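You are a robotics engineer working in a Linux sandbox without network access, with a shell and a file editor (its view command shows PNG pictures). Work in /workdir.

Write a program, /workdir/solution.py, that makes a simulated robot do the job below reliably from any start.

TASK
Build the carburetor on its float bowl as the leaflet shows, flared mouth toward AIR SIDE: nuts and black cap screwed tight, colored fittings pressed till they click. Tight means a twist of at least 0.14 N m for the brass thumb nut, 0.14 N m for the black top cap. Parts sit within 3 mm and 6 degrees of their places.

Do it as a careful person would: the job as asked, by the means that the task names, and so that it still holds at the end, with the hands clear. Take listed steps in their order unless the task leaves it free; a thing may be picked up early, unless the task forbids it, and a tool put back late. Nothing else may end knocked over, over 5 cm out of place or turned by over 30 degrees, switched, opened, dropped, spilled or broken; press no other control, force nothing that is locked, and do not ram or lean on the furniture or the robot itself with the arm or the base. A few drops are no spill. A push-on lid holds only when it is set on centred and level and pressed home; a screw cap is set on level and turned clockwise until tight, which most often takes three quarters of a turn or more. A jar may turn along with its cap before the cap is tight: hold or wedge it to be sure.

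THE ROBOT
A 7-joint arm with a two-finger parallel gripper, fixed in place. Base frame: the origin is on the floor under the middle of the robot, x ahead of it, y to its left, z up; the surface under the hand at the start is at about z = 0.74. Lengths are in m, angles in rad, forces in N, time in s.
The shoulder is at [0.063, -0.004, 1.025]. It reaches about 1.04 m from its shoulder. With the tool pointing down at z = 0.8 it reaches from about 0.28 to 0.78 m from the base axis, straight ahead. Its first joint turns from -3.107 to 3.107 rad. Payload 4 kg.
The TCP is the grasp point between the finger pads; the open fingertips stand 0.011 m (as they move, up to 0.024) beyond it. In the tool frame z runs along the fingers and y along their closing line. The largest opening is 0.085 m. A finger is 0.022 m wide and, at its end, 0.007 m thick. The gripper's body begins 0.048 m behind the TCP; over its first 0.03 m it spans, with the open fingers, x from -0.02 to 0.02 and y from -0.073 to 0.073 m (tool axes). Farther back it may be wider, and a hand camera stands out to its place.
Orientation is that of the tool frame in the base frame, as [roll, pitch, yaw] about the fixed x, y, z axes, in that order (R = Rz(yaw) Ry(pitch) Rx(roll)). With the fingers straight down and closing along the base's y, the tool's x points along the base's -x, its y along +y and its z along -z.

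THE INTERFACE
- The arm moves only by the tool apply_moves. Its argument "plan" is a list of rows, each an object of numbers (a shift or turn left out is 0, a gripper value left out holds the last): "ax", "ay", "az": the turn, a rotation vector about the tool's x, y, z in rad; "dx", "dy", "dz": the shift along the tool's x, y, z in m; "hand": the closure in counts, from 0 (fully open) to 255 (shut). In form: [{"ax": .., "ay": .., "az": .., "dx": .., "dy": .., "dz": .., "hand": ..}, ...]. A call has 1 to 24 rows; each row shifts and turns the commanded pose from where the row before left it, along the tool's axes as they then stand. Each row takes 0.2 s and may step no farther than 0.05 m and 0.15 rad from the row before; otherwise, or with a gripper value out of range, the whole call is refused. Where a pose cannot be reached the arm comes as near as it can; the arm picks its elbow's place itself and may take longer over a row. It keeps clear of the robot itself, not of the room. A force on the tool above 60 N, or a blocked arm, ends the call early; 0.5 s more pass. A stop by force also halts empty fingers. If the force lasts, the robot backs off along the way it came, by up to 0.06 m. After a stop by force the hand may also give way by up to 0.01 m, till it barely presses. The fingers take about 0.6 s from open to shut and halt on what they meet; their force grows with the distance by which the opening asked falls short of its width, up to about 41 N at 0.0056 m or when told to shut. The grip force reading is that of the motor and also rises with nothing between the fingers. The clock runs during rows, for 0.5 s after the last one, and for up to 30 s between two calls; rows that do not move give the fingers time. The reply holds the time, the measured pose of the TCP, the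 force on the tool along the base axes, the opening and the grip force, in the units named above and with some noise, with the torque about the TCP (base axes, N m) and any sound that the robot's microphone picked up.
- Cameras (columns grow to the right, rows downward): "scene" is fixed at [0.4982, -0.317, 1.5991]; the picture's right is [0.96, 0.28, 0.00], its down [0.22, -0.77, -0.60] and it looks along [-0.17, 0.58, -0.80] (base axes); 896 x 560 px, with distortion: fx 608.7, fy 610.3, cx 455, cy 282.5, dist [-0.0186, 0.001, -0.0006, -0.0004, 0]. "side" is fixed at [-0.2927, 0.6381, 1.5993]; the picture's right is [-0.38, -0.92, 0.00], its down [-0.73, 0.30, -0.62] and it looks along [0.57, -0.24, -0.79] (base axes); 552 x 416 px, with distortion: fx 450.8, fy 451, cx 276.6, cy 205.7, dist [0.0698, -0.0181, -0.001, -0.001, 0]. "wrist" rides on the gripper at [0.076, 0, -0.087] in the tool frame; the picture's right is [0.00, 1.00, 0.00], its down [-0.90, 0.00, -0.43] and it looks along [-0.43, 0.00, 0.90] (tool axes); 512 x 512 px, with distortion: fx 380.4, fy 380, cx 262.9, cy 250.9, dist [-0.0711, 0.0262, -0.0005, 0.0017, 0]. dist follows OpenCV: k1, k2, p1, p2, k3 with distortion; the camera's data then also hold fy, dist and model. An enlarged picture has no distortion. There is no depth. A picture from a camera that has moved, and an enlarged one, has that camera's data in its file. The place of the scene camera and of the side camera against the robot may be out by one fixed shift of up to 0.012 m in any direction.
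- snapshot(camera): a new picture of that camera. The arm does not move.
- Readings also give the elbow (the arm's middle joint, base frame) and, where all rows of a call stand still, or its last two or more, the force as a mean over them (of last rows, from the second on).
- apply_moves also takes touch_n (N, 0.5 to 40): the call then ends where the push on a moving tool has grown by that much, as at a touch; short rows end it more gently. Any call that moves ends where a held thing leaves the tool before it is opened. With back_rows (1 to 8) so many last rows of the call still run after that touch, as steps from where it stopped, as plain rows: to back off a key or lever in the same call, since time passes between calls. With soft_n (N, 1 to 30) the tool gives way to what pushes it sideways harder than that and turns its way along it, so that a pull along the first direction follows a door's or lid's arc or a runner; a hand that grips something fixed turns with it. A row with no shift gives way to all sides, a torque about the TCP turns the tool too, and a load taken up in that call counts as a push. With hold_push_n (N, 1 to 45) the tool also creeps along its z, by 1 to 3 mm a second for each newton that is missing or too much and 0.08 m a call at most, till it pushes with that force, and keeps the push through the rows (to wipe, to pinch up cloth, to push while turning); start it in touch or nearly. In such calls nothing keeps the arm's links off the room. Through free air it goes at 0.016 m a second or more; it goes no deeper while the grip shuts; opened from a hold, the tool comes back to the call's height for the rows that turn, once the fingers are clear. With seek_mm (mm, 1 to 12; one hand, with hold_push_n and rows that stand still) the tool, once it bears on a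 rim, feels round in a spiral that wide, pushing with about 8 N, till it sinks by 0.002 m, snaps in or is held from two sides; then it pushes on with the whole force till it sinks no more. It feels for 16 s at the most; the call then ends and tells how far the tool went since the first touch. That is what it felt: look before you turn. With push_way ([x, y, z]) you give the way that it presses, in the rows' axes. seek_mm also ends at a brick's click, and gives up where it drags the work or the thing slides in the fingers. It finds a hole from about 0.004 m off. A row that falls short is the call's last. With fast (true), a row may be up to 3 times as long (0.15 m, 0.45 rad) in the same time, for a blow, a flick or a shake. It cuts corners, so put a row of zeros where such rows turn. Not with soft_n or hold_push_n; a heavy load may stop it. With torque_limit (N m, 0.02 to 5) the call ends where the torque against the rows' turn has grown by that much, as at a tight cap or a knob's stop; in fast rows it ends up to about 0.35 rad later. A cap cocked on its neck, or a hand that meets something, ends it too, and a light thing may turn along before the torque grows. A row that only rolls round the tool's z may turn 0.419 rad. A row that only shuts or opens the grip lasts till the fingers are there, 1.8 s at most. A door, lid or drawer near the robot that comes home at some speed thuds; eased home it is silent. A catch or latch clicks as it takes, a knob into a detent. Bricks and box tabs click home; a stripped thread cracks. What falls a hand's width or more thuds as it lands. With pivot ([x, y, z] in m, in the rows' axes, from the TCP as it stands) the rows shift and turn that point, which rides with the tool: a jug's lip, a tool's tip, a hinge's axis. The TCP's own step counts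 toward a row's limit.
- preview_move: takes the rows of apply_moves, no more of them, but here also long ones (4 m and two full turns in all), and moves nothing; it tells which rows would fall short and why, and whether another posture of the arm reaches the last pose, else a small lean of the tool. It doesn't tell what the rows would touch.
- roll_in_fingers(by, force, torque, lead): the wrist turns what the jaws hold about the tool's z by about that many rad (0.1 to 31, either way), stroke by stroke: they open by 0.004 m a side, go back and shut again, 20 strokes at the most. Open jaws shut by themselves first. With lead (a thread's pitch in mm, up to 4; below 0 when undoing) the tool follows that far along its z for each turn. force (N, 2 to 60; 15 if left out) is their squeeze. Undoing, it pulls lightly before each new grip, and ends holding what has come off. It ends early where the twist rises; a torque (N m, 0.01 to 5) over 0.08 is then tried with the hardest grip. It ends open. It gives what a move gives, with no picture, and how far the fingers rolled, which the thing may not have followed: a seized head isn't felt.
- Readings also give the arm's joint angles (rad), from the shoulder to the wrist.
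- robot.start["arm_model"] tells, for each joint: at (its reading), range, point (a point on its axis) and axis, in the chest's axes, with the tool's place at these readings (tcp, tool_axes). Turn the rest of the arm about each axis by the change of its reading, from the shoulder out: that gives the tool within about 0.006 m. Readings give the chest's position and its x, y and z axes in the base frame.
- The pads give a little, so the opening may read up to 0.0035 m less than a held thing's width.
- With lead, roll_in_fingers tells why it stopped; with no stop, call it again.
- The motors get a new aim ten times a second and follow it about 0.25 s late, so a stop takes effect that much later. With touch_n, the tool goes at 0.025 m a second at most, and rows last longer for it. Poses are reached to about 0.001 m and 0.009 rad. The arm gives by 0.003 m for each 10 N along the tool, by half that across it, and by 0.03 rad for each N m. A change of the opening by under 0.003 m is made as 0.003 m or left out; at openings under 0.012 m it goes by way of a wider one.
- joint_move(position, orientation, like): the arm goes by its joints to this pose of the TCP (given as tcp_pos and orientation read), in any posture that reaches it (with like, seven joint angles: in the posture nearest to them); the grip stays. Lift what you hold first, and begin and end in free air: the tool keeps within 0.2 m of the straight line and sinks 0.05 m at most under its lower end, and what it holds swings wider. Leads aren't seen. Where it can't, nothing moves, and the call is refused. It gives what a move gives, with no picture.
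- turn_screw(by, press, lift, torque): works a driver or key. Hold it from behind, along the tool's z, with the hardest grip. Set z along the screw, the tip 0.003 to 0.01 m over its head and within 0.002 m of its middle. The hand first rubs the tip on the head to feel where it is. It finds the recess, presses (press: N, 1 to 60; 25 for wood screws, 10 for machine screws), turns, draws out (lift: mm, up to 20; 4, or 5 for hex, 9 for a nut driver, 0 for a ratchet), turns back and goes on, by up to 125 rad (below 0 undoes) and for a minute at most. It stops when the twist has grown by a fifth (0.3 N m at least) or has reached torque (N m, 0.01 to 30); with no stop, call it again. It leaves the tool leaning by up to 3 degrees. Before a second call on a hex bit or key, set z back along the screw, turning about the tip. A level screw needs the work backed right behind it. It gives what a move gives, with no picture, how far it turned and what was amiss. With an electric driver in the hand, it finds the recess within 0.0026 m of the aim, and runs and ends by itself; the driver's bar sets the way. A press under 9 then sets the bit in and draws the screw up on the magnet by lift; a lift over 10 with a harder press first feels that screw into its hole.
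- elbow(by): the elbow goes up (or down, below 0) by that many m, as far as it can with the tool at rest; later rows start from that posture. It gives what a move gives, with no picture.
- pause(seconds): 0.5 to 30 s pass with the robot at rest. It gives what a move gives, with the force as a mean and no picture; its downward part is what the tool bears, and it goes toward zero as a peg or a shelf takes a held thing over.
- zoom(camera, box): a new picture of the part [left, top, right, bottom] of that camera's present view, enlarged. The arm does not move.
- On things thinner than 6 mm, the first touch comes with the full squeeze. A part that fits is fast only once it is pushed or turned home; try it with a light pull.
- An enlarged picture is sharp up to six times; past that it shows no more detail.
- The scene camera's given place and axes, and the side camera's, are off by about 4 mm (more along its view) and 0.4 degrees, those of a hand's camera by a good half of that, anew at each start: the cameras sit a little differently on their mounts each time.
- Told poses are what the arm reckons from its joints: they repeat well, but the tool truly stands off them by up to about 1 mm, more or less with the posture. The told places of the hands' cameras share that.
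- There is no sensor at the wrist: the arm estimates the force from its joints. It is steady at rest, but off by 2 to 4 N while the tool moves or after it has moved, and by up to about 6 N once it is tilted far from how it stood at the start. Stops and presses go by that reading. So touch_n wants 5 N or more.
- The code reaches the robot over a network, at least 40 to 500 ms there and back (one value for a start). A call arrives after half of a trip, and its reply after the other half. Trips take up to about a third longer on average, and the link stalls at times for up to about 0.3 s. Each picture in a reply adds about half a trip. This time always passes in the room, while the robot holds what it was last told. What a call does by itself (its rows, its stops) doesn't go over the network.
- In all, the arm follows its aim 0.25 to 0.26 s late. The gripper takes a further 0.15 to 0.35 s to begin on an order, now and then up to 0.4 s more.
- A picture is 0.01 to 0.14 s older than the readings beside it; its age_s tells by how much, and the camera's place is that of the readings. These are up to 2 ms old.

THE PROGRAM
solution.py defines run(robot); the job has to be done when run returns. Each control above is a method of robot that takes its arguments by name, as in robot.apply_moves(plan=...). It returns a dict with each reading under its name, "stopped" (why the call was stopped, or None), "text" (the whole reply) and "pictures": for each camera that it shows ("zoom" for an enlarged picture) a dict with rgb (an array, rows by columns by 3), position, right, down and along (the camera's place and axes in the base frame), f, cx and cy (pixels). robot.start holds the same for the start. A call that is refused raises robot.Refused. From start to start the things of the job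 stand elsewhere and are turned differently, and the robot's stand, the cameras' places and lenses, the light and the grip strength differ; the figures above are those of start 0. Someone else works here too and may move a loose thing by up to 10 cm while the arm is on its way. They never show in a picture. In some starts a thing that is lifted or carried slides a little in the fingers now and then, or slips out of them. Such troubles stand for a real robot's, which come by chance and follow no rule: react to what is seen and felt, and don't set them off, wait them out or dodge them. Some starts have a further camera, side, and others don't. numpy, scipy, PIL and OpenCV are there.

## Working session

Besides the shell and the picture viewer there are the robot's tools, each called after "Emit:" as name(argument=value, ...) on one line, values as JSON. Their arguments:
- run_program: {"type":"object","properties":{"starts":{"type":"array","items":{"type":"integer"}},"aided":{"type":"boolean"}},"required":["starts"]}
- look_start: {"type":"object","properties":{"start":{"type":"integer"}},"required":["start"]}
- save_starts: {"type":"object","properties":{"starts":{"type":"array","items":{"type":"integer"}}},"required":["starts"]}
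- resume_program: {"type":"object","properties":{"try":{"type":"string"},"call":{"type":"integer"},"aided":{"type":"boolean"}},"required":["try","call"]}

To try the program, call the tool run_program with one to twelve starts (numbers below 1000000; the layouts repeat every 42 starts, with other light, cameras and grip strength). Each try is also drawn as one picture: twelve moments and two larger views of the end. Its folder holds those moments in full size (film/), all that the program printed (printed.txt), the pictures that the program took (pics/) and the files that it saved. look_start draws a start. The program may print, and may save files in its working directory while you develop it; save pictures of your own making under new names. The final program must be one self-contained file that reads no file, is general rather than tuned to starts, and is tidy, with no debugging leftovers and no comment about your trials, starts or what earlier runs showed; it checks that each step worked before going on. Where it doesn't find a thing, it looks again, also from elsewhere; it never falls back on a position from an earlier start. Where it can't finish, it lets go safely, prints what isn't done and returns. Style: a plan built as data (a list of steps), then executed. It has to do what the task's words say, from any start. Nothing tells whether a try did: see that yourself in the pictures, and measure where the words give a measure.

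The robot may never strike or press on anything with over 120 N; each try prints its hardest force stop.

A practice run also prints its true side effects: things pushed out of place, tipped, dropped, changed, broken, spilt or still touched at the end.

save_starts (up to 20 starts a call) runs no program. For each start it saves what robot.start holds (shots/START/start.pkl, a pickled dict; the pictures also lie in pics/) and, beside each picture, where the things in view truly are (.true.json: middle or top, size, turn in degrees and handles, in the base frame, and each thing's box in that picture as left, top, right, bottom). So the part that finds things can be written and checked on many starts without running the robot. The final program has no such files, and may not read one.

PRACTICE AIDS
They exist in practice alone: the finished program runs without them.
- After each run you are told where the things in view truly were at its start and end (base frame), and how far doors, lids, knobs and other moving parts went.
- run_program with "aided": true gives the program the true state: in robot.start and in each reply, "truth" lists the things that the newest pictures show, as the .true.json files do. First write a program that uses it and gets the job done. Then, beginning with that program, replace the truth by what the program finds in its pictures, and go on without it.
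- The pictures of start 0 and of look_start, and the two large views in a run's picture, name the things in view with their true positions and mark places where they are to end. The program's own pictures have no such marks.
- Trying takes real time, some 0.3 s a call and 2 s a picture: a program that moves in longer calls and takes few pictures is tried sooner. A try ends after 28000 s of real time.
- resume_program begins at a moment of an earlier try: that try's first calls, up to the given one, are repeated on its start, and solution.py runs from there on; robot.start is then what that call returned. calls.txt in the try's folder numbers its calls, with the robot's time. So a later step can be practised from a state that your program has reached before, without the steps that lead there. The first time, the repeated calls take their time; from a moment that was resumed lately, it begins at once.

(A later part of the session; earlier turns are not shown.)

```bash
cd /workdir; cat dev/src/00*.py dev/src/10_geometry.py dev/src/20_shapes.py
```

```text
"""Builds the carburetor on its float bowl, step by step as the leaflet shows.

The parts are found by colour and outline in the hand camera's pictures and
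measured by fitting their edges. Each is gripped, stood upright if need be,
measured again in the fingers, and then set in, pressed or screwed home.
Shapes are given in mm; everything else is in m, rad and N.
"""
from contextlib import suppress
from copy import copy
from dataclasses import dataclass
from functools import cache, cached_property
from itertools import chain, islice, product

import cv2
import numpy as np
from scipy import ndimage
from scipy.spatial import ConvexHull, cKDTree
from scipy.spatial.transform import Rotation

MM, DEG = 1e-3, np.pi / 180
X, Y, Z = np.eye(3)


class Trouble(Exception):
    """Something did not go as it should."""


# ---------------------------------------------------------------- geometry

def norm(v):
    return np.linalg.norm(v, axis=-1)


def unit(v):
    return np.asarray(v, float) / (norm(v)[..., None] + 1e-12)


def wrap(angle):
    return (angle + np.pi) % (2 * np.pi) - np.pi


def between(u, v):
    return np.arccos(np.clip((unit(u) * unit(v)).sum(-1), -1, 1))


def spin(axis, angle):
    return Rotation.from_rotvec(np.asarray(angle, float)[..., None] * axis).as_matrix()


def pose(R=np.eye(3), p=(0, 0, 0)):
    T = np.eye(4)
    T[:3, :3], T[:3, 3] = R, p
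    return T


def shift(p):
    return pose(p=p)


def turned(axis, angle):
    return pose(spin(axis, angle))


def inv(T):
    return pose(T[:3, :3].T, -T[:3, :3].T @ T[:3, 3])


def put(T, points):
    return np.asarray(points) @ T[:3, :3].T + T[:3, 3]


def about(point, axis, angle):
    """The turn about an axis through a point."""
    return shift(point) @ turned(axis, angle) @ shift(-point)


def twist(x):
    """The pose of a shift x[:3] and a rotation vector x[3:]."""
    return pose(Rotation.from_rotvec(x[3:]).as_matrix(), x[:3])


def untwist(T):
    return np.r_[T[:3, 3], Rotation.from_matrix(T[:3, :3]).as_rotvec()]


def level(heading):
    return np.array([np.cos(heading), np.sin(heading), 0])


def heading_of(v):
    return np.arctan2(v[1], v[0])


def circle(axis, count):
    """Unit vectors all round an axis."""
    a = unit(np.cross(axis, X if abs(axis[0]) < 0.8 else Y))
    angles = (np.arange(count)[:, None] + 0.5) * 2 * np.pi / count
    return a * np.cos(angles) + np.cross(axis, a) * np.sin(angles)


def grid(*axes):
    return np.stack(np.meshgrid(*axes, indexing="ij"), -1).reshape(-1, len(axes))


class Shape:
    """A thing as coloured cones, blocks and thin plates, with its sharp edges.

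    bore: the radius and the height of an opening down its axis, through which one can look in.
    """

    def __init__(self, bore=None):
        self.cones, self.blocks, self.plates, self.spots, self.ways, self.bore = [], [], [], [], [], bore

    def ring(self, centre, radius, axis=Z):
        out = circle(axis, 12 + 2 * round(radius))
        self.spots.append((centre + radius * out) * MM)
        self.ways.append(np.cross(axis, out))
        return self

    def line(self, *corners):
        for a, b in zip(np.array(corners, float), np.array(corners[1:], float)):
            count = 2 + round(norm(b - a) / 5)
            self.spots.append((a + (b - a) * (np.arange(count)[:, None] + 1) / (count + 1)) * MM)
            self.ways.append(np.tile(unit(b - a), (count, 1)))
        return self

    def frame(self, x, y, z):
        return self.line((x, y, z), (-x, y, z), (-x, -y, z), (x, -y, z), (x, y, z))

    def cone(self, colour, a, b, ra, rb, outlined=True):
        self.cones.append((np.array(a) * MM, np.array(b) * MM, ra * MM, rb * MM, colour, outlined))
        return self

    def block(self, colour, a, b):
        self.blocks.append((np.minimum(a, b) * MM, np.maximum(a, b) * MM, colour))
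        return self

    def plate(self, colour, *corners):
        self.plates.append((np.array(corners) * MM, colour))
        return self

    def lathe(self, colour, *profile, at=(0, 0), outlined=True):
        """A turned piece from (radius, height) pairs, bottom first."""
        for (ra, za), (rb, zb) in zip(profile, profile[1:]):
            if zb > za:
                self.cone(colour, (*at, za), (*at, zb), ra, rb, outlined and zb - za > 2.5)
        return self

    def rings(self, *profile, at=(0, 0)):
        for radius, z in profile:
            self.ring((*at, z), radius)
        return self

    def edges(self, eye):
        """Points and directions of the edges and outlines as seen from eye."""
        spots, ways = list(self.spots), list(self.ways)
        for a, b, ra, rb, _, outlined in self.cones:
            length, axis = norm(b - a), unit(b - a)
            height = (eye - a) @ axis
            out = eye - a - height * axis
            cos = (ra + (rb - ra) * height / length) / (norm(out) + 1e-9)
            if not outlined or abs(cos) > 0.9:
                continue
            count = 3 + round(length / (2.5 * MM))
            along = (np.arange(count)[:, None] + 1) / (count + 1)
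            for side in (-1, 1):
                w = cos * unit(out) + side * np.sqrt(1 - cos ** 2) * np.cross(axis, unit(out))
                p, q = a + ra * w, b + rb * w
                spots.append(p + (q - p) * along)
                ways.append(np.tile(unit(q - p), (count, 1)))
        spots, ways = np.vstack(spots), np.vstack(ways)
        shown = ~self.hides(spots, eye)
        return spots[shown], ways[shown]

    def hides(self, points, eye, skin=0.15 * MM):
        """Which of the points this shape hides from eye."""
        ray, hit = eye - points, np.zeros(len(points), bool)
        with np.errstate(all="ignore"):
            for low, high, _ in self.blocks:
                t0, t1 = (low + skin - points) / ray, (high - skin - points) / ray
                hit |= np.maximum(np.minimum(t0, t1).max(1), 0) < np.minimum(np.maximum(t0, t1).min(1), 1)
            for corners, _ in self.plates:
                sides = np.roll(corners, -1, 0) - corners
                normal = np.cross(*sides[:2])
                t = (corners[0] - points) @ normal / (ray @ normal)
                inside = np.cross(sides, (points + t[:, None] * ray)[:, None] - corners) @ normal > 0
                hit |= (t > 0.002) & (t < 1) & inside.all(1)
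            for a, b, ra, rb, _, _ in self.cones:
                length, axis = norm(b - a), unit(b - a)
                height, rise = (points - a) @ axis, ray @ axis
                out, away = points - a - height[:, None] * axis, ray - rise[:, None] * axis
                t0, t1 = -height / rise, (length - height) / rise
                first, last = np.maximum(np.minimum(t0, t1), 0), np.minimum(np.maximum(t0, t1), 1)
                nearest = np.clip(-(out * away).sum(1) / (away * away).sum(1), first, last)
                for t in (first, last, nearest):
                    radius = ra + (rb - ra) * (height + t * rise) / length
                    hit |= (last - first > 1e-4) & (norm(out + t[:, None] * away) < radius - skin)
            if self.bore:
                radius, top = np.array(self.bore) * MM
                rim = points + ray * (top - points[:, 2:]) / ray[:, 2:]
                hit = np.where(norm(points[:, :2]) < radius, (points[:, 2] < top - skin) & (norm(rim[:, :2]) > radius + skin), hit)
        return hit

    @cached_property
    def solids(self):
        """The corners and the colour of each convex piece."""
        pieces = [(grid(*zip(low, high)), colour) for low, high, colour in self.blocks] + self.plates
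        for a, b, ra, rb, colour, _ in self.cones:
            out = circle(unit(b - a), 16)
            pieces.append((np.vstack([a + ra * out, b + rb * out]), colour))
        return pieces

    @cached_property
    def corners(self):
        return np.vstack([corners for corners, _ in self.solids])

    @cached_property
    def colours(self):
        return list(dict.fromkeys(colour for _, colour in self.solids))

    @cached_property
    def pieces(self):
        """For each piece that shows: its rows in corners, and the number of its colour."""
        ends = np.cumsum([len(corners) for corners, _ in self.solids])
        return [(slice(end - len(corners), end), 1 + self.colours.index(colour))
                for end, (corners, colour) in zip(ends, self.solids) if colour != "air"]

    @cached_property
    def middle(self):
        return (self.corners.min(0) + self.corners.max(0)) / 2

    @cached_property
    def top(self):
        return self.corners[:, 2].max()

    @cached_property
    def reach(self):
        return norm(self.corners - self.middle).max()

    @cached_property
    def skin(self):
        """Points all over the surface."""
        gap, points = 4 * MM, []
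        for low, high, _ in self.blocks:
            inside = grid(*(np.linspace(a, b, 2 + int((b - a) / gap)) for a, b in zip(low, high)))
            points.append(inside[((inside == low) | (inside == high)).any(1)])
        for corners, _ in self.plates:
            a, b, c, d = corners[[0, 1, 2, -1]]
            u, v = grid(*(np.linspace(0, 1, 2 + int(norm(side) / (1.5 * gap))) for side in (b - a, d - a))).T[..., None]
            points.append((a + u * (b - a)) * (1 - v) + (d + u * (c - d)) * v)
        for a, b, ra, rb, _, _ in self.cones:
            out = circle(unit(b - a), 8 + int(7 * max(ra, rb) / gap))
            points += [a + (b - a) * t + (ra + (rb - ra) * t) * out
                       for t in np.linspace(0, 1, 2 + int(norm(b - a) / gap))]
            points += [end + r * t * out for end, r in ((a, ra), (b, rb)) for t in np.arange(0, 1, gap / r)]
        return np.vstack(points)


# ---------------------------------------------------------------- the parts

STUDS, PINS = (-64, 64), (-16, 16)
INLET_BOSS, CHOKE_BOSS, VENT_BOSS = (28, -20, 44), (0, 36, 60), (0, -38, 60)
RACK_HOLES, RACK_TOP, CRADLE_TOP = (-90, -30, 30, 90), 30, 14


def bowl_shape():
    s = Shape().block("wood", (-80, -45, 0), (80, 45, 18)).frame(80, 45, 18)
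    s.line((-30, -45.1, 3.4), (30, -45.1, 3.4)).line((-30, -45.1, 3.4), (-30, -45.1, 18)).line((30, -45.1, 3.4), (30, -45.1, 18))
    for k, stud, pin in zip((-1, 1), STUDS, PINS):
        s.block("steel", (-34, k * 25.6, 18), (34, k * 27.4, 51.5)).block("steel", (k * 32.6, -27, 18), (k * 34.6, 27, 51.5))
        s.block("steel", (k * 34, -9.1, 45), (k * 72.5, 9.1, 51.2))
        s.line((k * 35, -9.1, 51.2), (k * 72.5, -9.1, 51.2), (k * 72.5, 9.1, 51.2), (k * 35, 9.1, 51.2))
        s.line((-30, k * 27.4, 51.5), (30, k * 27.4, 51.5)).line((-30, k * 25.6, 51.5), (30, k * 25.6, 51.5))
        s.line((k * 32.6, -23, 51.5), (k * 32.6, 23, 51.5))
        s.lathe("steel", (2.95, 52), (2.95, 72.5), (2, 74), at=(stud, 0)).ring((stud, 0, 74), 2)
        s.lathe("steel", (1.5, 24), (1.5, 50), at=(pin, 0))
        for side in (-1, 1):
            s.line(*[np.array((k * 68, side * 34, 24)) + 5.6 * level((30 + 60 * n) * DEG) for n in range(7)])
    return s.block("steel", (-33, -26, 18), (33, 26, 23))


def rack_shape():
    s = Shape().block("teak", (-115, -15, 0), (115, 15, RACK_TOP)).frame(114.6, 14.6, RACK_TOP)
    for x in RACK_HOLES:
        s.ring((x, 0, RACK_TOP), 4.2)
    return s


def cradle_shape():
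    s = Shape().block("teak", (-30, -40, 0), (30, 40, 4))
    for k in (-1, 1):
        s.block("teak", (k * 22, -40, 0), (k * 28, 40, CRADLE_TOP))
        s.line(*[(k * x, y, CRADLE_TOP) for x, y in ((22, 40), (28, 40), (28, -40), (22, -40), (22, 40))])
    return s


def stand_shape():
    s = Shape().plate("steel", (-210, -87, 2), (210, -87, 2), (210, 87, 2), (-210, 87, 2))
    for y in (-87, -83):
        s.plate("steel", (-210, y, 2), (210, y, 2), (210, y + 143, 270), (-210, y + 143, 270))
    for x in (-127, 127):
        s.plate("steel", (x, -82, 2), (x, 75, 2), (x, 14, 182))
    s.line((-210, -87, 2), (210, -87, 2)).line((-210, -80, 2), (-210, 87, 2), (210, 87, 2), (210, -80, 2))
    return s.line((-210, -87, 2), (-210, 56, 270), (210, 56, 270), (210, -87, 2))


def float_shape():
    s = Shape().block("black", (-12, -21, 0), (12, 21, 24)).frame(12, 21, 24).frame(12, 21, 0).rings((4, 0), (4, 24))
    for x, y in product((-12, 12), (-21, 21)):
        s.line((x, y, 0), (x, y, 24))
    return s


def gasket_shape():
    s = Shape()
    for k, stud in zip((-1, 1), STUDS):
        s.block("mint", (-35, k * 22, 0), (35, k * 28, 3)).block("mint", (k * 29, -28, 0), (k * 35, 28, 3))
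        s.block("mint", (k * 34, -10, 0), (k * 75, 10, 3))
        for z in (0, 3):
            s.line(*[(k * x, k * y, z) for x, y in ((35, 28), (35, 10), (75, 10), (75, -10), (35, -10), (35, -28), (-35, -28))])
            s.ring((stud, 0, z), 3.7)
    return s.frame(29, 22, 0).frame(29, 22, 3)


def body_shape():
    s = Shape((17.86, 78)).block("steel", (-34.5, -27.4, 0), (34.5, 27.4, 4.8)).block("steel", (-74.5, -9.4, 0), (74.5, 9.4, 3.9))
    for k, stud in zip((-1, 1), STUDS):
        s.line(*[(k * x, k * y, 4.8) for x, y in ((34.5, 10), (34.5, 27.4), (-34.5, 27.4), (-34.5, 10))])
        s.line(*[(k * x, y, 3.9) for x, y in ((35, 9.4), (74.5, 9.4), (74.5, -9.4), (35, -9.4))]).ring((stud, 0, 3.9), 3.66)
    s.lathe("steel", (20.5, 4), (20.5, 68), (18.85, 68), (18.85, 78)).rings((20.5, 68), (18.85, 78), (17.86, 78))
    for (x, y, z), radius, foot in ((INLET_BOSS, 6.75, 5), (CHOKE_BOSS, 7.65, 46), (VENT_BOSS, 7.65, 47)):
        s.lathe("steel", (radius, foot), (radius, z), at=(x, y)).rings((radius, z), (4.6, z), at=(x, y))
    s.cone("steel", (0, -50, 28), (0, -26, 28), 22, 18.5).cone("steel", (0, -26, 28), (0, 46, 28), 18.5, 18.5)
    return s.ring((0, -50, 28), 22, Y).ring((0, 46, 28), 18.5, Y)


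def nut_shape():
    s = Shape().lathe("brass", (7.9, 0), (7.9, 9), (11, 9), (11, 30))
    return s.rings((7.8, 0.2), (11, 8.9), (10.9, 30))


def inlet_shape():
    s = Shape().lathe("steel", (2.6, 0), (3.6, 1), (3.6, 9), (7, 9), (7, 23), (3, 23), (3, 30), (4, 30), (2.8, 36))
    return s.rings((2.6, 0), (7, 9), (7, 22.5), (4, 30), (2.8, 36))


def choke_shape():
    s = Shape().lathe("brass", (2.6, 0), (3.6, 1), (3.6, 9), (6.8, 9), (6.8, 13)).lathe("blue", (8, 13), (8, 24.5), (6.7, 26))
    return s.rings((2.6, 0), (6.8, 9), (8, 13), (6.7, 26))


def vent_shape():
    s = Shape().lathe("brass", (2.6, 0), (3.6, 1), (3.6, 9), (7, 9), (7, 21), (8.5, 21), (8.5, 25))
    return s.rings((2.6, 0), (7, 9), (8.5, 21), (8.4, 24.8))


def slide_shape():
    s = Shape((12.9, 58)).lathe("mirror", (15.9, 0), (15.9, 57)).lathe("dusk", (15.9, 57), (15.9, 58))
    return s.rings((15.9, 0), (15.9, 58), (12.9, 58), (12.9, 52.5), (3.5, 52.5))


def needle_shape():
    return Shape().lathe("brass", (1.35, 0), (1.35, 54.5), (5, 54.5), (5, 66)).rings((4.9, 54.7), (4.8, 65.7))


def spring_shape():
    s = Shape()
    for x, y, _ in 9 * circle(Z, 24):
        s.lathe("wire", (1.1, 0), (1.1, 23), at=(x, y), outlined=False)
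    return s.lathe("air", (10.1, 0), (10.1, 22)).rings((10.1, 1), (10.1, 22.7), (8.5, 23))


def cap_shape():
    s = Shape().lathe("black", (23.8, 0), (23.8, 25)).lathe("brass", (4, 25), (4, 35), (3, 36))
    return s.rings((23.7, 0.7), (23.6, 25), (3, 36))


def boot_shape():
    return Shape().lathe("red", (8, 0), (8, 16), (4.1, 26.5), (3.4, 27)).rings((8, 0), (4.1, 26.5))cat: 'dev/src/00*.py': No such file or directory
```

```bash
cd /workdir; cat dev/src/25_kinds.py dev/src/30_arm.py
```

```text
@dataclass
class Grip:
    """Where the fingers can take a part (mm): its width, the stretch of its axis that has this width,
    how much of that the pads had best cover, and the closing line (None: any)."""
    width: float
    zone: tuple
    bite: float
    across: np.ndarray = None


@dataclass(eq=False)
class Kind:
    """A sort of thing. sides: how often it looks the same in a turn about its axis (0: round)."""
    name: str
    shape: Shape
    colour: str
    sides: int = 0
    tilts: tuple = ((0, 0),)
    grips: tuple = ()
    peg: float = 0
    reversible: bool = False
    squeeze: float = 8

    @cached_property
    def rests(self):
        """Its poses at rest on a level top, with its middle over the origin."""
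        rests = []
        for about_x, about_y in self.tilts:
            T = turned(Y, about_y * DEG) @ turned(X, about_x * DEG)
            rests.append(shift(-np.r_[put(T, self.shape.middle)[:2], put(T, self.shape.corners)[:, 2].min()]) @ T)
        return rests


@dataclass(eq=False)
class Thing:
    kind: Kind
    pose: np.ndarray
    score: float = 0
    loose: bool = True

    @property
    def middle(self):
        return put(self.pose, self.kind.shape.middle)

    @property
    def corners(self):
        return put(self.pose, self.kind.shape.corners)


UPRIGHT, LYING, UPENDED = (0, 0), (0, 90), (0, 180)
BOWL = Kind("float bowl", bowl_shape(), "wood", 2)
RACK = Kind("rack", rack_shape(), "teak", 2)
CRADLE = Kind("cradle", cradle_shape(), "teak", 2)
STAND = Kind("leaflet stand", stand_shape(), "steel", 1)
FLOAT = Kind("float", float_shape(), "black", 2, (UPRIGHT, LYING, (90, 0)),
             (Grip(24, (0, 24), 8, X), Grip(42, (0, 24), 8, Y)), reversible=True)
GASKET = Kind("gasket", gasket_shape(), "mint", 2, (UPRIGHT,), (Grip(56, (0, 3), 3, Y),), reversible=True, squeeze=2)
BODY = Kind("carburetor body", body_shape(), "steel", 1, (UPRIGHT,), (Grip(41, (46, 68), 15, X),))
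NUT = Kind("thumb nut", nut_shape(), "brass", 0, (UPRIGHT, LYING, UPENDED), (Grip(22, (9, 30), 12),))
INLET = Kind("white fuel inlet", inlet_shape(), "steel", 0, (LYING,), (Grip(14, (9, 23), 8),), 9)
CHOKE = Kind("blue choke plunger", choke_shape(), "blue", 0, ((0, 92), UPENDED), (Grip(16, (13, 25), 9),), 9)
VENT = Kind("yellow vent cap", vent_shape(), "brass", 0, ((0, 84), UPENDED), (Grip(17, (14, 25), 8),), 9)
SLIDE = Kind("throttle slide", slide_shape(), "dusk", 0, (UPRIGHT, LYING), (Grip(32, (0, 58), 10),))
NEEDLE = Kind("jet needle", needle_shape(), "brass", 0, ((0, 86),), (Grip(10, (54.5, 66), 7),), 25)
SPRING = Kind("slide spring", spring_shape(), "wire", 0, (UPRIGHT, LYING), (Grip(20, (0, 23), 8),), reversible=True)
CAP = Kind("black top cap", cap_shape(), "black", 0, (UPRIGHT, LYING), (Grip(48, (0, 25), 11),))
BOOT = Kind("red cable boot", boot_shape(), "red", 0, (UPRIGHT, LYING), (Grip(16, (0, 16), 10),))


@dataclass
class Step:
    """One step of the leaflet. Lengths are in mm.

    seat: the part's place on the thing that it goes onto. entry: how far over its seat it first meets that thing.
    stop: how far over its seat it comes to rest until it is pressed or screwed. drop: how far over its seat
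    it may be let go. lean: how far the hand may lean (degrees). pitch: of its thread.
    """
    name: str
    way: str
    kind: Kind
    onto: Kind
    seat: tuple
    entry: float
    stop: float = 0
    drop: float = 0
    lean: float = 30
    pitch: float = 0


def in_boss(boss):
    return *boss[:2], boss[2] - 9


PLAN = [
    Step("first float on its pin", "set", FLOAT, BOWL, (PINS[0], 0, 24), entry=28, drop=20),
    Step("second float on its pin", "set", FLOAT, BOWL, (PINS[1], 0, 24), entry=28, drop=20),
    Step("gasket over the studs", "set", GASKET, BOWL, (0, 0, 52), entry=22, drop=5),
    Step("body over the studs", "set", BODY, BOWL, (0, 0, 55), entry=19),
    Step("first thumb nut", "screw", NUT, BOWL, (STUDS[0], 0, 59), entry=15, stop=6, lean=0, pitch=1),
    Step("second thumb nut", "screw", NUT, BOWL, (STUDS[1], 0, 59), entry=15, stop=6, lean=0, pitch=1),
    Step("white inlet in the side boss", "press", INLET, BODY, in_boss(INLET_BOSS), entry=9, stop=1, drop=4, lean=45),
    Step("blue choke in the rear boss", "press", CHOKE, BODY, in_boss(CHOKE_BOSS), entry=9, stop=1, drop=4, lean=45),
    Step("yellow vent in the front boss", "press", VENT, BODY, in_boss(VENT_BOSS), entry=9, stop=1, drop=4, lean=45),
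    Step("slide in the tower", "set", SLIDE, BODY, (0, 0, 12), entry=66, drop=30),
    Step("needle in the slide", "set", NEEDLE, BODY, (0, 0, 10), entry=60, drop=30),
    Step("spring in the slide", "set", SPRING, BODY, (0, 0, 64.5), entry=14, drop=8),
    Step("black cap on the tower", "screw", CAP, BODY, (0, 0, 68), entry=10, stop=6, lean=0, pitch=2),
    Step("red boot on the cap", "press", BOOT, CAP, (0, 0, 25), entry=11, stop=3, drop=4, lean=60),
]


# ----------------------------------------------------------------- the arm

WIDEST = 85 * MM


def fingertip(opening):
    """How far the fingertips stand beyond the TCP."""
    return np.interp(opening / MM, (0, 22, 45, 65, 85), (24, 24.2, 22, 17.7, 11)) * MM


@cache
def hand_shape(opening):
    """Blocks round the fingers, the gripper, its camera and the wrist."""
    half, tip = opening / 2 / MM, fingertip(opening) / MM
    hand = Shape()
    for side in (-1, 1):
        for wide, inner, outer, back, front in ((11, half, half + 7.5, tip - 38, tip),
                                                (8, half, half + 13, tip - 40, tip - 7),
                                                (14, half, half + 28, tip - 54, tip - 39),
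                                                (20, 0, max(63, half + 32), -104, tip - 66),
                                                (20, half, half + 32, tip - 66, tip - 54)):
            hand.block(None, (-wide, side * inner, back), (wide, side * outer, front))
    hand.block(None, (-53, -17, -125), (98, 17, -84))
    hand.block(None, (0, -48, -165), (77, 48, -138))
    for x, y in ((47, 24), (24, 47), (40, 40)):
        hand.block(None, (-x, -y, -360), (x, y, -100))
    return hand


def pointing(heading, lean=0.0):
    """The tool pointing down with its camera toward heading and its fingers leaning that way."""
    return spin(Z, heading) @ spin(Y, np.pi - lean) @ spin(Z, np.pi)


def straight(start, goal, step=0.045, turn=0.14):
    """Poses on the straight way from start to goal, without the start."""
    move = untwist(inv(start) @ goal)
    count = 1 + int(max(norm(move[:3]) / step, norm(move[3:]) / turn))
    return [start @ twist(move * (k + 1) / count) for k in range(count)]


class Arm:
    """The robot, with the pose that it was last told (aim) and the pose that it reads (tool)."""

    def __init__(self, robot):
        self.robot = robot
        model = robot.start["arm_model"]
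        chest = pose(np.array(robot.start["chest axes"]).T, robot.start["chest position"])
        joints, tcp = put(chest, model["point"]), put(chest, model["tcp"])
        self.shoulder = np.r_[joints[0, :2], joints[1, 2]]
        self.links = norm(np.diff([self.shoulder, joints[3], joints[5], tcp], axis=0))
        self.limits = np.array(model["range"])
        self.sounds = []
        self.read(robot.start)
        self.aim, self.opening = self.tool, WIDEST

    def read(self, reply):
        self.sounds += filter(None, [reply.get("heard")])
        self.tool = pose(Rotation.from_euler("xyz", reply["orientation"]).as_matrix(), reply["tcp_pos"])
        self.joints, self.width = np.array(reply["joint angles"]), reply["gripper_width"]
        self.force, self.torque = np.array(reply["ft_force"]), np.array(reply["torque"])
        return reply["stopped"]

    def outward(self, point):
        return heading_of(point - self.shoulder)

    def forward(self, q):
        upper = spin(Z, q[0]) @ spin(Y, q[1])
        fore = upper @ spin(Z, -q[2]) @ spin(Y, q[3])
        tool = fore @ spin(Z, -q[4]) @ spin(Y, q[5]) @ spin(Z, np.pi - q[6])
        return pose(tool, self.shoulder + self.links @ [upper[:, 2], fore[:, 2], tool[:, 2]])

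    def solve(self, poses):
        """Joint angles with the elbow up for each pose, and how awkward they are (inf: out of reach)."""
        poses = np.reshape(poses, (-1, 4, 4))
        upper, fore, hand = self.links
        wrist = poses[:, :3, 3] - hand * poses[:, :3, 2] - self.shoulder
        span, out = norm(wrist), unit(wrist)
        q1 = np.arctan2(out[:, 1], out[:, 0])
        q2 = np.arccos(out[:, 2]) - np.arccos(np.clip((upper ** 2 + span ** 2 - fore ** 2) / (2 * upper * span), -1, 1))
        q4 = np.arccos(np.clip((span ** 2 - upper ** 2 - fore ** 2) / (2 * upper * fore), -1, 1))
        rest = (spin(Z, q1) @ spin(Y, q2 + q4)).transpose(0, 2, 1) @ poses[:, :3, :3]
        q5 = -np.arctan2(rest[:, 1, 2], rest[:, 0, 2])
        q6 = np.arccos(np.clip(rest[:, 2, 2], -1, 1))
        q7 = wrap(np.pi - np.arctan2(rest[:, 2, 1], -rest[:, 2, 0]))
        q = np.stack([q1, q2, 0 * q1, q4, q5, q6, q7], 1)
        room = np.minimum(q - self.limits[:, 0], self.limits[:, 1] - q)
        cost = 2 * (np.maximum(0.7 - room, 0) ** 2).sum(1) + 0.1 * q5 ** 2 + 0.02 * q7 ** 2
        cost[(room.min(1) < 0.1) | (q4 < 0.25) | (q6 < 0.25) | (abs(q5) > 1.7) | (norm(wrist[:, :2]) < 0.17)] = np.inf
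        return q, cost

    def reaches(self, poses):
        return np.isfinite(self.solve(poses)[1])

    def follow(self, path, **options):
        """Go through the poses; tells why the arm stopped, if it did."""
        for first in range(0, len(path), 24):
            part = path[first:first + 24]
            rows = [dict(zip(("dx", "dy", "dz", "ax", "ay", "az"), map(float, untwist(inv(a) @ b))))
                    for a, b in zip([self.aim] + part, part)]
            stopped = self.read(self.robot.apply_moves(plan=rows, **options))
            self.aim = part[-1]
            if stopped:
                self.aim = self.tool
                return stopped
        return None

    def slide(self, goal, step=0.02, **options):
        return self.follow(straight(self.aim, goal, step), **options)

    def roll_back(self, goal):
        """Go to a pose near by that lies back round the tool's own axis."""
        angle = (heading_of((inv(goal) @ self.aim)[:3, 0]) + 0.1) % (2 * np.pi) - 0.1
        return self.follow([goal @ turned(Z, turn) for turn in np.linspace(angle, 0, 2 + int(angle / 0.4))])

    def go(self, goal):
        """Go by the joints; tells why the arm stopped, if it did."""
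        start, end = self.solve([self.aim, goal])[0]
        try:
            angles = Rotation.from_matrix(goal[:3, :3]).as_euler("xyz")
            stopped = self.read(self.robot.joint_move(position=goal[:3, 3].tolist(), orientation=angles.tolist(), like=end.tolist()))
        except self.robot.Refused:
            way = [self.aim] + [self.forward(q) for q in np.linspace(start, end, 3 + int(12 * abs(end - start).max()))[1:-1]] + [goal]
            return self.follow([T for a, b in zip(way, way[1:]) for T in straight(a, b)])
        self.aim = self.tool if stopped else goal
        return stopped

    def jaws(self, opening):
        self.opening = float(np.clip(opening, 0, WIDEST))
        self.read(self.robot.apply_moves(plan=[{"hand": round(255 * (1 - self.opening / WIDEST))}]))
```

```bash
cd /workdir; cat dev/src/40_view.py dev/src/50_scene.py
```

```text
# ----------------------------------------------------------------- pictures

class View:
    """A picture without distortion, with its camera's pose and what the hand hides in it."""

    def __init__(self, picture):
        self.rgb, self.focal, self.centre = picture["rgb"], picture["f"], np.array([picture["cx"], picture["cy"]])
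        if picture.get("dist") is not None:
            lens = np.array([[self.focal, 0, picture["cx"]], [0, picture["fy"], picture["cy"]], [0, 0, 1]])
            plain = lens.copy()
            plain[1, 1] = self.focal
            self.rgb = cv2.undistort(self.rgb, lens, np.array(picture["dist"], float), None, plain)
        axes = Rotation.from_matrix(np.array([picture["right"], picture["down"], picture["along"]]).T)
        self.told = self.pose = pose(axes.as_matrix(), picture["position"])
        self.size = np.array(self.rgb.shape[1::-1])
        self.blind, self.tone = np.zeros(self.rgb.shape[:2], np.uint8), np.zeros(3)
        if picture.get("dist") is not None:
            self.blind[~self.rgb.any(2) & ~np.pad(np.ones(self.size[::-1] - 40, bool), 20)] = 1

    @cached_property
    def smooth(self):
        return cv2.GaussianBlur(self.rgb.astype(np.float32), (0, 0), 0.7)

    @cached_property
    def tint(self):
        """Redness, blueness and lightness of each pixel."""
        red, green, blue = np.log(self.smooth + 10).transpose(2, 0, 1)
        return np.dstack([red - green, blue - green, green])

    @cached_property
    def colours(self):
        """Which pixels can be of which colour, judged against the table's tone."""
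        red, blue, light = (self.tint - self.tone).transpose(2, 0, 1)
        mint = (red - 0.3 * light < -0.3) & (blue < 0.1)
        table = (red < 0.1) & (blue < 0.2) & ~mint
        return {"table": table, "mint": mint, "blue": blue > 0.3, "red": (red > 0.95) & (blue > -0.75),
                "teak": (red < 1.05) & (red + 0.15 * np.minimum(blue, 0) > 0.46),
                "brass": (red > 0.15) & (red + 0.1 * blue < 0.48) & (blue + 0.3 * (0.5 - light) < -0.05) & (light > -1.1),
                "wood": (red > 0.24) & (red < 0.5) & (blue < 0.08) & (light > -1.1),
                "steel": (red > 0.08) & (red < 0.36) & (blue > -0.15) & (blue < 0.3) & (light > -1),
                "black": (red > 0.08) & (red < 0.55) & (blue + 0.5 * light > -1.7) & (blue < 0.3) & (light < -0.05)
                & ((blue > -0.1) | (light < -1)),
                "wire": (red > 0.06) & (red < 0.33) & (blue > -0.05) & (blue < 0.3),
                "dusk": red > 0.12, "no paper": table | (red > 0.6) & (light > -0.8)}

    def patch(self, point, radius, count):
        """The part of the picture within radius of a point, count pixels across."""
        part, at = copy(self), self.pixels(point)
        for cached in ("smooth", "tint", "colours"):
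            part.__dict__.pop(cached, None)
        scale = count / (2 * radius * self.focal / self.depth(point))
        warp = np.c_[scale * np.eye(2), count / 2 - scale * at]
        rgb = cv2.GaussianBlur(self.rgb, (0, 0), 0.35 / scale) if scale < 0.6 else self.rgb
        part.rgb = cv2.warpAffine(rgb, warp, (count, count), borderMode=cv2.BORDER_REPLICATE)
        part.blind = cv2.warpAffine(self.blind, warp, (count, count), flags=cv2.INTER_NEAREST, borderValue=1)
        part.focal, part.centre, part.size = scale * self.focal, warp @ (*self.centre, 1), np.array([count, count])
        return part

    def depth(self, points):
        return (points - self.pose[:3, 3]) @ self.pose[:3, 2]

    def pixels(self, points):
        seen = put(inv(self.pose), points)
        return self.focal * seen[..., :2] / np.maximum(seen[..., 2:], 0.005) + self.centre

    def ground(self, pixels, z):
        """Where the rays of these pixels meet the level z."""
        pixels = np.asarray(pixels, float)
        rays = np.concatenate([(pixels - self.centre) / self.focal, np.ones_like(pixels[..., :1])], -1) @ self.pose[:3, :3].T
        return self.pose[:3, 3] + rays * (z - self.pose[2, 3]) / np.minimum(rays[..., 2:], -1e-3)

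    def sample(self, layer, pixels, outside=0):
        spot = np.round(pixels).astype(int)
        inside = ((spot >= 2) & (spot < self.size - 2)).all(-1)
        spot = np.clip(spot, 0, self.size - 1)
        return np.where(inside, layer[spot[..., 1], spot[..., 0]], outside)

    def draw(self, shape, T):
        """The shape's picture, as the number of each pixel's colour in shape.colours (0: not there)."""
        layer = np.zeros(self.blind.shape, np.uint8)
        seen = put(inv(self.pose) @ T, shape.corners)
        at = np.round(8 * (self.focal * seen[:, :2] / np.maximum(seen[:, 2:], 0.005) + self.centre)).astype(np.int32)
        for piece, number in sorted(shape.pieces, key=lambda entry: -seen[entry[0], 2].min()):
            if seen[piece, 2].min() > 0.005:
                cv2.fillConvexPoly(layer, cv2.convexHull(at[piece]), number, shift=3)
        return layer

    def edges_near(self, spots, ways, reach):
        """For each model edge: its normal in the picture, the way to the best edge there, and that edge's weight."""
        at = self.pixels(spots)
        along = unit(self.pixels(spots + 1e-4 * ways) - at)
        normal = along[:, ::-1] * (1, -1)
        reach = max(reach * self.focal / np.median(self.depth(spots)), 2.5)
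        gap = max(0.5, reach / 16)
        count = int(reach / gap) + 3
        steps = np.arange(-count, count + 1) * gap
        profile = 0
        for side in (-1.5, 0, 1.5):
            where = ((at + side * along)[:, None] + steps[:, None] * normal[:, None]).astype(np.float32)
            profile = profile + cv2.remap(self.smooth, where, None, cv2.INTER_CUBIC, borderMode=cv2.BORDER_REPLICATE) / 3
        slope = norm(profile[:, 2:] - profile[:, :-2]) / (2 * gap)
        before, peak, after = slope[:, :-2], slope[:, 1:-1], slope[:, 2:]
        merit = ((peak >= before) & (peak > after)) * np.minimum(peak, 25) ** 0.7 * np.exp(-1.4 * (steps[2:-2] / reach) ** 2)
        best = np.arange(len(spots)), merit.argmax(1)
        between_steps = 0.5 * (before - after)[best] / ((before - 2 * peak + after)[best] - 1e-9)
        way = steps[2:-2][best[1]] + gap * np.clip(between_steps, -1, 1)
        return normal, way, (merit[best] > 0) * np.clip((peak[best] - 1.5) / 6, 0, 1)


def fit(shape, T, views, slack, axes=np.eye(3), screens=(), reaches=(3, 2, 1.5, 1, 0.7, 0.5, 0.5), mount=None):
    """Move a shape till its edges lie on those in the views.

    slack tells how far it may be off along and about the axes (mm, degrees), and screens are
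    (shape, pose) pairs that may hide it. A mount (the camera's error as a twist) is improved too.
    Returns the pose and the share of the edges that were met.
    """
    frame = pose(axes, put(T, shape.middle))
    local, move, met = inv(frame) @ T, np.zeros(6), []
    firm = 1 / np.r_[np.maximum(slack, 1e-3) * np.repeat((MM, DEG), 3), np.repeat((3 * MM, 0.3 * DEG), 3)] ** 2
    for reach in np.array(reaches) * MM:
        A, b, met = np.diag(firm), -firm * np.r_[move, np.zeros(6) if mount is None else mount], []
        for view in views:
            eye = view.pose[:3, 3]
            spots, ways = shape.edges(put(inv(T), eye))
            spots, ways = put(T, spots), ways @ T[:3, :3].T
            shown = view.sample(view.blind, view.pixels(spots), 1) == 0
            for screen, where in screens:
                shown &= ~screen.hides(put(inv(where), spots), put(inv(where), eye))
            if shown.sum() < 8:
                continue
            spots = spots[shown]
            normal, way, weight = view.edges_near(spots, ways[shown], reach)
            seen = put(inv(view.pose), spots)
            pixel = seen[:, 2] / view.focal
            miss, blur = way * pixel, max(0.3 * MM, 0.8 * np.median(pixel))
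            pull = np.c_[normal, -(normal * seen[:, :2]).sum(1) / seen[:, 2]]
            push = pull @ view.pose[:3, :3].T @ axes
            J = np.c_[push, np.cross(put(inv(frame), spots), push), -pull, -np.cross(seen, pull)]
            J[:, 6:] *= mount is not None
            met += list(weight * (abs(miss) < 1.5 * blur))
            weight = weight / (1 + (miss / max(0.3 * reach, 0.6 * blur)) ** 2) * min(1, 40 / len(spots)) / blur ** 2
            A += J.T @ (J * weight[:, None])
            b += J.T @ (weight * miss)
        step = np.linalg.solve(A, b)
        move += step[:6]
        T = frame @ twist(move) @ local
        if mount is not None:
            mount += step[6:]
            for view in views:
                view.pose = view.told @ twist(mount)
    return T, np.mean(met) if met else 0.0


class Camera:
    """The camera on the hand."""

    def __init__(self, arm):
        self.arm, self.error, self.tone = arm, np.zeros(6), np.zeros(3)
        self.first = View(arm.robot.start["pictures"]["wrist"])
        self.told, self.count = inv(arm.tool) @ self.first.told, 1

    @property
    def mount(self):
        return self.told @ twist(self.error)

    def gaze(self, point, heading, lean, distance):
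        """The tool's pose from which the camera looks at a point."""
        axes = pointing(heading, lean)
        return pose(axes, point - axes @ put(self.mount, distance * Z))

    def look(self, points=None, margin=8 * MM):
        """A picture of the whole view, or an enlarged one round the points."""
        if points is None:
            view = View(self.arm.robot.snapshot(camera="wrist")["pictures"]["wrist"])
        else:
            self.first.pose = self.arm.tool @ self.mount
            at, size = self.first.pixels(points), self.first.size
            side = np.ptp(at, axis=0).max() + 2 * margin * self.first.focal / self.first.depth(points).mean()
            side = int(np.clip(side, size.min() / 6, size.min()))
            left, top = (int(n) for n in np.clip((at.min(0) + at.max(0) - side) / 2, 0, size - side))
            view = View(self.arm.robot.zoom(camera="wrist", box=[left, top, left + side, top + side])["pictures"]["zoom"])
        self.count += 1
        self.told = self.told @ twist(untwist(inv(self.arm.tool @ self.told) @ view.told) / self.count * (self.count < 20))
        view.pose = view.told @ twist(self.error)
        view.tool = self.arm.aim = self.arm.tool = view.told @ inv(self.told)
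        view.blind |= view.draw(hand_shape(self.arm.width), view.tool) > 0
        view.tone = self.tone
        return view


# ---------------------------------------------------------- what stands where

FARTHEST = 1.0


def grown(mask, pixels):
    size = 2 * max(int(round(pixels)), 1) + 1
    return cv2.dilate(mask.astype(np.uint8), cv2.getStructuringElement(cv2.MORPH_ELLIPSE, (size, size))) > 0


def explained(view, things):
    """The pixels that show these things or the hand."""
    known = view.blind > 0
    for thing in things:
        shape, depth = thing.kind.shape, view.depth(thing.middle)
        if depth > 0.03 and (abs(view.pixels(thing.middle) - view.size / 2) < view.size / 2 + 2 * shape.reach * view.focal / depth).all():
            layer = view.draw(shape, thing.pose)
            known |= grown(layer > 0, 3 * MM * view.focal / depth) & np.any(
                [view.colours[colour] for colour in shape.colours if colour in view.colours], axis=0)
            if not any(colour in ("teak", "wood") for colour in shape.colours):
                known |= grown(layer > 0, 2 * MM * view.focal / depth)
    return known


class Outline:
    """Compares a kind's coloured outline with one spot of a picture."""

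    def __init__(self, view, kind, point, play, others):
        self.shape = kind.shape
        radius = 1.15 * self.shape.reach + play
        count = int(np.clip(2 * radius / (0.8 * MM), 64, 160))
        self.view, self.pixel = view.patch(point, radius, count), 2 * radius / count
        self.play = max(int(play / self.pixel), 1)
        self.free = ~explained(self.view, others)
        self.masks = {number + 1: self.view.colours[colour] & self.free
                      for number, colour in enumerate(self.shape.colours) if colour in self.view.colours}

    def match(self, T):
        """How well it matches at best near this pose (0 to 1), the share of it in sight, and the pixel of its middle."""
        def overlap(mask, stencil):
            inner = stencil[self.play:-self.play, self.play:-self.play]
            return cv2.matchTemplate(mask.astype(np.float32), inner.astype(np.float32), cv2.TM_CCORR)

        layer = self.view.draw(self.shape, T)
        inside = np.isin(layer, list(self.masks))
        rim = grown(inside, max(4 * MM, 0.15 * self.shape.reach) / self.pixel) & (layer == 0)
        hit = sum(overlap(mask, layer == number) for number, mask in self.masks.items())
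        sight, whole = overlap(self.free, inside), inside.sum() + 1
        score = hit / (0.7 * sight + 0.3 * whole + overlap(np.any(list(self.masks.values()), axis=0), rim))
        row, column = np.unravel_index(score.argmax(), score.shape)
        return score[row, column], sight[row, column] / whole, self.view.pixels(put(T, self.shape.middle)) + (column, row) - self.play

    def settle(self, T):
        """The score and the pose of the best match, with the thing shifted on its level."""
        score, _, pixel = self.match(T)
        middle = put(T, self.shape.middle)
        return score, shift(self.view.ground(pixel, middle[2]) - middle) @ T


def swung(T, shape, angle):
    """The pose turned about the upright through the shape's middle."""
    return about(put(T, shape.middle), Z, angle) @ T


class Scene:
    """The table, the things known on it, and points on whatever else stands there."""

    def __init__(self):
        self.table, self.things = 0.74, []
        self.top, self.clutter = np.zeros((0, 3)), np.zeros((0, 3))

    def the(self, kind):
        return next((thing for thing in self.things if thing.kind is kind), None)

    def others(self, thing):
        return [other for other in self.things if other is not thing]

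    def hole(self, number):
        rack = self.the(RACK)
        return put(rack.pose, np.array([RACK_HOLES[number], 0, RACK_TOP]) * MM)

    def on_table(self, points, margin=0.0):
        planes = ConvexHull(self.top[:, :2]).equations
        return (points[..., :2] @ planes[:, :2].T + planes[:, 2]).max(-1) < -margin

    def find_table(self, views):
        """Take the green cells of the table's level for its top; gives the top's tone in these views."""
        cells = grid(np.arange(-1.2, 1.2, 0.02), np.arange(-1.2, 1.2, 0.02), [self.table])
        green, tints = np.zeros(len(cells), bool), []
        for view in views:
            at = view.pixels(cells)
            tint = np.stack([view.sample(view.tint[..., k], at) for k in range(3)], 1)
            here = (tint[:, 0] < -0.05) & (tint[:, 1] < 0) & (tint[:, 2] > 3.8) & (view.sample(view.blind, at, 1) == 0)
            green |= here
            tints.append(tint[here])
        patches, count = ndimage.label(ndimage.binary_opening(green.reshape(120, 120)))
        if count == 0:
            raise Trouble("no table is in sight")
        top = cells[patches.ravel() == 1 + np.bincount(patches.ravel())[1:].argmax()]
        self.top = np.unique(np.vstack([self.top, top]), axis=0)
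        return np.median(np.vstack(tints), axis=0)

    def seeds(self, view, kind, others):
        """Pixels amid blobs of the kind's colour that lie on the table, the likeliest first."""
        known = explained(view, others)
        mask = view.colours[kind.colour] & ~known
        if kind is STAND:
            places = grid(*[np.arange(-FARTHEST, FARTHEST, 0.12)] * 2, [self.table + kind.shape.middle[2]])
            found = view.pixels(places[self.on_table(places, -0.05)])
            return found[view.sample(cv2.blur(mask.astype(np.float32), (15, 15)), found) > 0.5]
        pixel = view.depth(view.ground(view.size / 2, self.table)) / view.focal
        own = 1 + kind.shape.colours.index(kind.colour)
        sample = view.patch(view.ground(view.size / 2, self.table), kind.shape.reach * 1.5, 64)
        area = (sample.draw(kind.shape, shift(view.ground(view.size / 2, self.table)) @ kind.rests[0]) == own).mean()
        area *= (3 * kind.shape.reach / pixel) ** 2
        near, wide = (2 * int(n * kind.shape.reach / pixel) + 1 for n in (0.75, 1.5))
        amount = cv2.GaussianBlur(cv2.blur(mask.astype(np.float32), (near, near)), (0, 0), near / 6) * near ** 2
        ground = cv2.blur((view.colours["table"] | known & (view.blind == 0)).astype(np.float32), (wide + 8, wide + 8))
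        peaks = (amount == cv2.dilate(amount, np.ones((near, near)))) & (amount > 0.08 * area) & (ground > 0.3)
        found = np.argwhere(peaks)[np.argsort(-np.minimum(amount[peaks] / area, 0.5) - ground[peaks]), ::-1]
        places = view.ground(found, self.table + kind.shape.middle[2])
        return found[self.on_table(places, -0.01) & (norm(places[:, :2]) < FARTHEST)][:8]

    def poses_at(self, view, pixel, kind):
        """The rests that a thing can have with its middle at this pixel, and whether it is free to shift there."""
        poses = []
        for support in (0, CRADLE_TOP * MM) if kind is GASKET else (0,):
            for rest in kind.rests:
                middle = view.ground(pixel, self.table + support + put(rest, kind.shape.middle)[2])
                poses.append(shift((*middle[:2], self.table + support)) @ rest)
        for number in range(len(RACK_HOLES)) if kind.peg and self.the(RACK) else ():
            T = shift(self.hole(number) - kind.peg * MM * Z)
            head = put(T, kind.shape.middle * 1.4)
            if norm(view.ground(pixel, head[2]) - head) < 20 * MM:
                poses.append(T)
        return poses

    def match_at(self, view, pixel, kind, others):
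        """The best pose for each way to rest at this pixel, as things with their scores."""
        shape, found = kind.shape, []
        for T in self.poses_at(view, pixel, kind):
            play = 4 * MM + (0 if kind.peg and T[2, 2] > 0.99 else 0.5 * shape.reach)
            rounds = [np.arange(0, 180 if kind.sides == 2 else 360, 15), (-10, -5, 0, 5, 10), (-3, 0, 3)]
            for angles in [(0,)] if kind.sides == 0 and abs(T[2, 2]) > 0.99 else rounds:
                outline = Outline(view, kind, put(T, shape.middle), play, others)
                score, T = max((outline.settle(swung(T, shape, angle * DEG)) for angle in angles), key=lambda pair: pair[0])
                play = max(0.4 * play, 3 * MM)
            found.append(Thing(kind, T, score))
        return found

    def spot(self, kind, views, others):
        """Likely places of a thing of this kind, the best first."""
        found, tried = [], []
        seeds = [(view, pixel) for view in views for pixel in self.seeds(view, kind, others)]
        for view, pixel in sorted(seeds, key=lambda seed: norm(seed[1] - seed[0].size * (0.5, 0.4))):
            place = view.ground(pixel, self.table + kind.shape.middle[2])
            if sum(norm(place - earlier) < 0.6 * kind.shape.reach for earlier in tried) < 2:
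                tried.append(place)
                found += [thing for thing in self.match_at(view, pixel, kind, others) if thing.score > 0.25]
        found = sorted(found, key=lambda thing: -thing.score)[:12]
        for thing in found:
            thing.score = self.likeness(thing, views, others)
        return sorted(found, key=lambda thing: -thing.score)

    def likeness(self, thing, views, others):
        """How well the views that show its place agree with a thing (0 to 1)."""
        total, weights = 0, 0.1
        for view in views:
            if view.depth(thing.middle) > 0.05 and (abs(view.pixels(thing.middle) / view.size - 0.5) < 0.5).all():
                score, sight, _ = Outline(view, thing.kind, thing.middle, 3 * MM, others).match(thing.pose)
                total, weights = total + sight ** 2 * score, weights + sight ** 2
        return total / weights

    def find_stand(self, views, steady):
        """A leaflet stand whose edges show in the steady views and which covers no bare table, or None."""
        found = []
        for guess in self.spot(STAND, views, self.things)[:6:2]:
            for aside, angle in ((0, 0), (80, 0), (-80, 0), (0, 15), (0, -15)):
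                T, met = fit(STAND.shape, guess.pose @ shift(aside * MM * X) @ turned(Z, angle * DEG), steady,
                             (30, 30, 0, 0, 0, 5), reaches=(30, 30, 20, 20, 10, 10, 5, 3, 2))
                bare = np.concatenate([view.colours["no paper"][(view.draw(STAND.shape, T) > 0) & (view.blind == 0)] for view in steady])
                found.append(Thing(STAND, T, met - 10 * bare.sum() / (len(bare) + 1), False))
        return max((stand for stand in found if stand.score > 0.45), key=lambda stand: stand.score, default=None)

    def carve(self, views):
        """Keep as clutter the space over the table that no view shows to be free."""
        cell = 10 * MM
        low, high = self.top.min(0), self.top.max(0)
        axes = np.arange(low[0], high[0], cell), np.arange(low[1], high[1], cell), self.table + np.arange(cell / 2, 0.34, cell)
        points = grid(*axes)
        left = np.flatnonzero(np.repeat(self.on_table(points[::len(axes[2])], 0.02), len(axes[2])))
        for view, doubt in views:
            free = view.colours["table"] & (view.blind == 0)
            for thing in self.things:
                free |= grown(view.draw(thing.kind.shape, thing.pose), doubt * view.focal / max(view.depth(thing.middle), 0.2))
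            free = cv2.morphologyEx(free.astype(np.uint8), cv2.MORPH_CLOSE, np.ones((2, 2))) & (view.blind == 0)
            room = view.sample(cv2.distanceTransform(free, cv2.DIST_L2, 3), view.pixels(points[left]))
            left = left[room * view.depth(points[left]) / view.focal < doubt]
        solid = np.zeros([len(axis) for axis in axes], bool)
        solid.flat[left] = True
        solid = np.logical_and.accumulate(solid, axis=2)
        self.clutter = points[(solid & ~ndimage.binary_erosion(solid)).ravel()]
```

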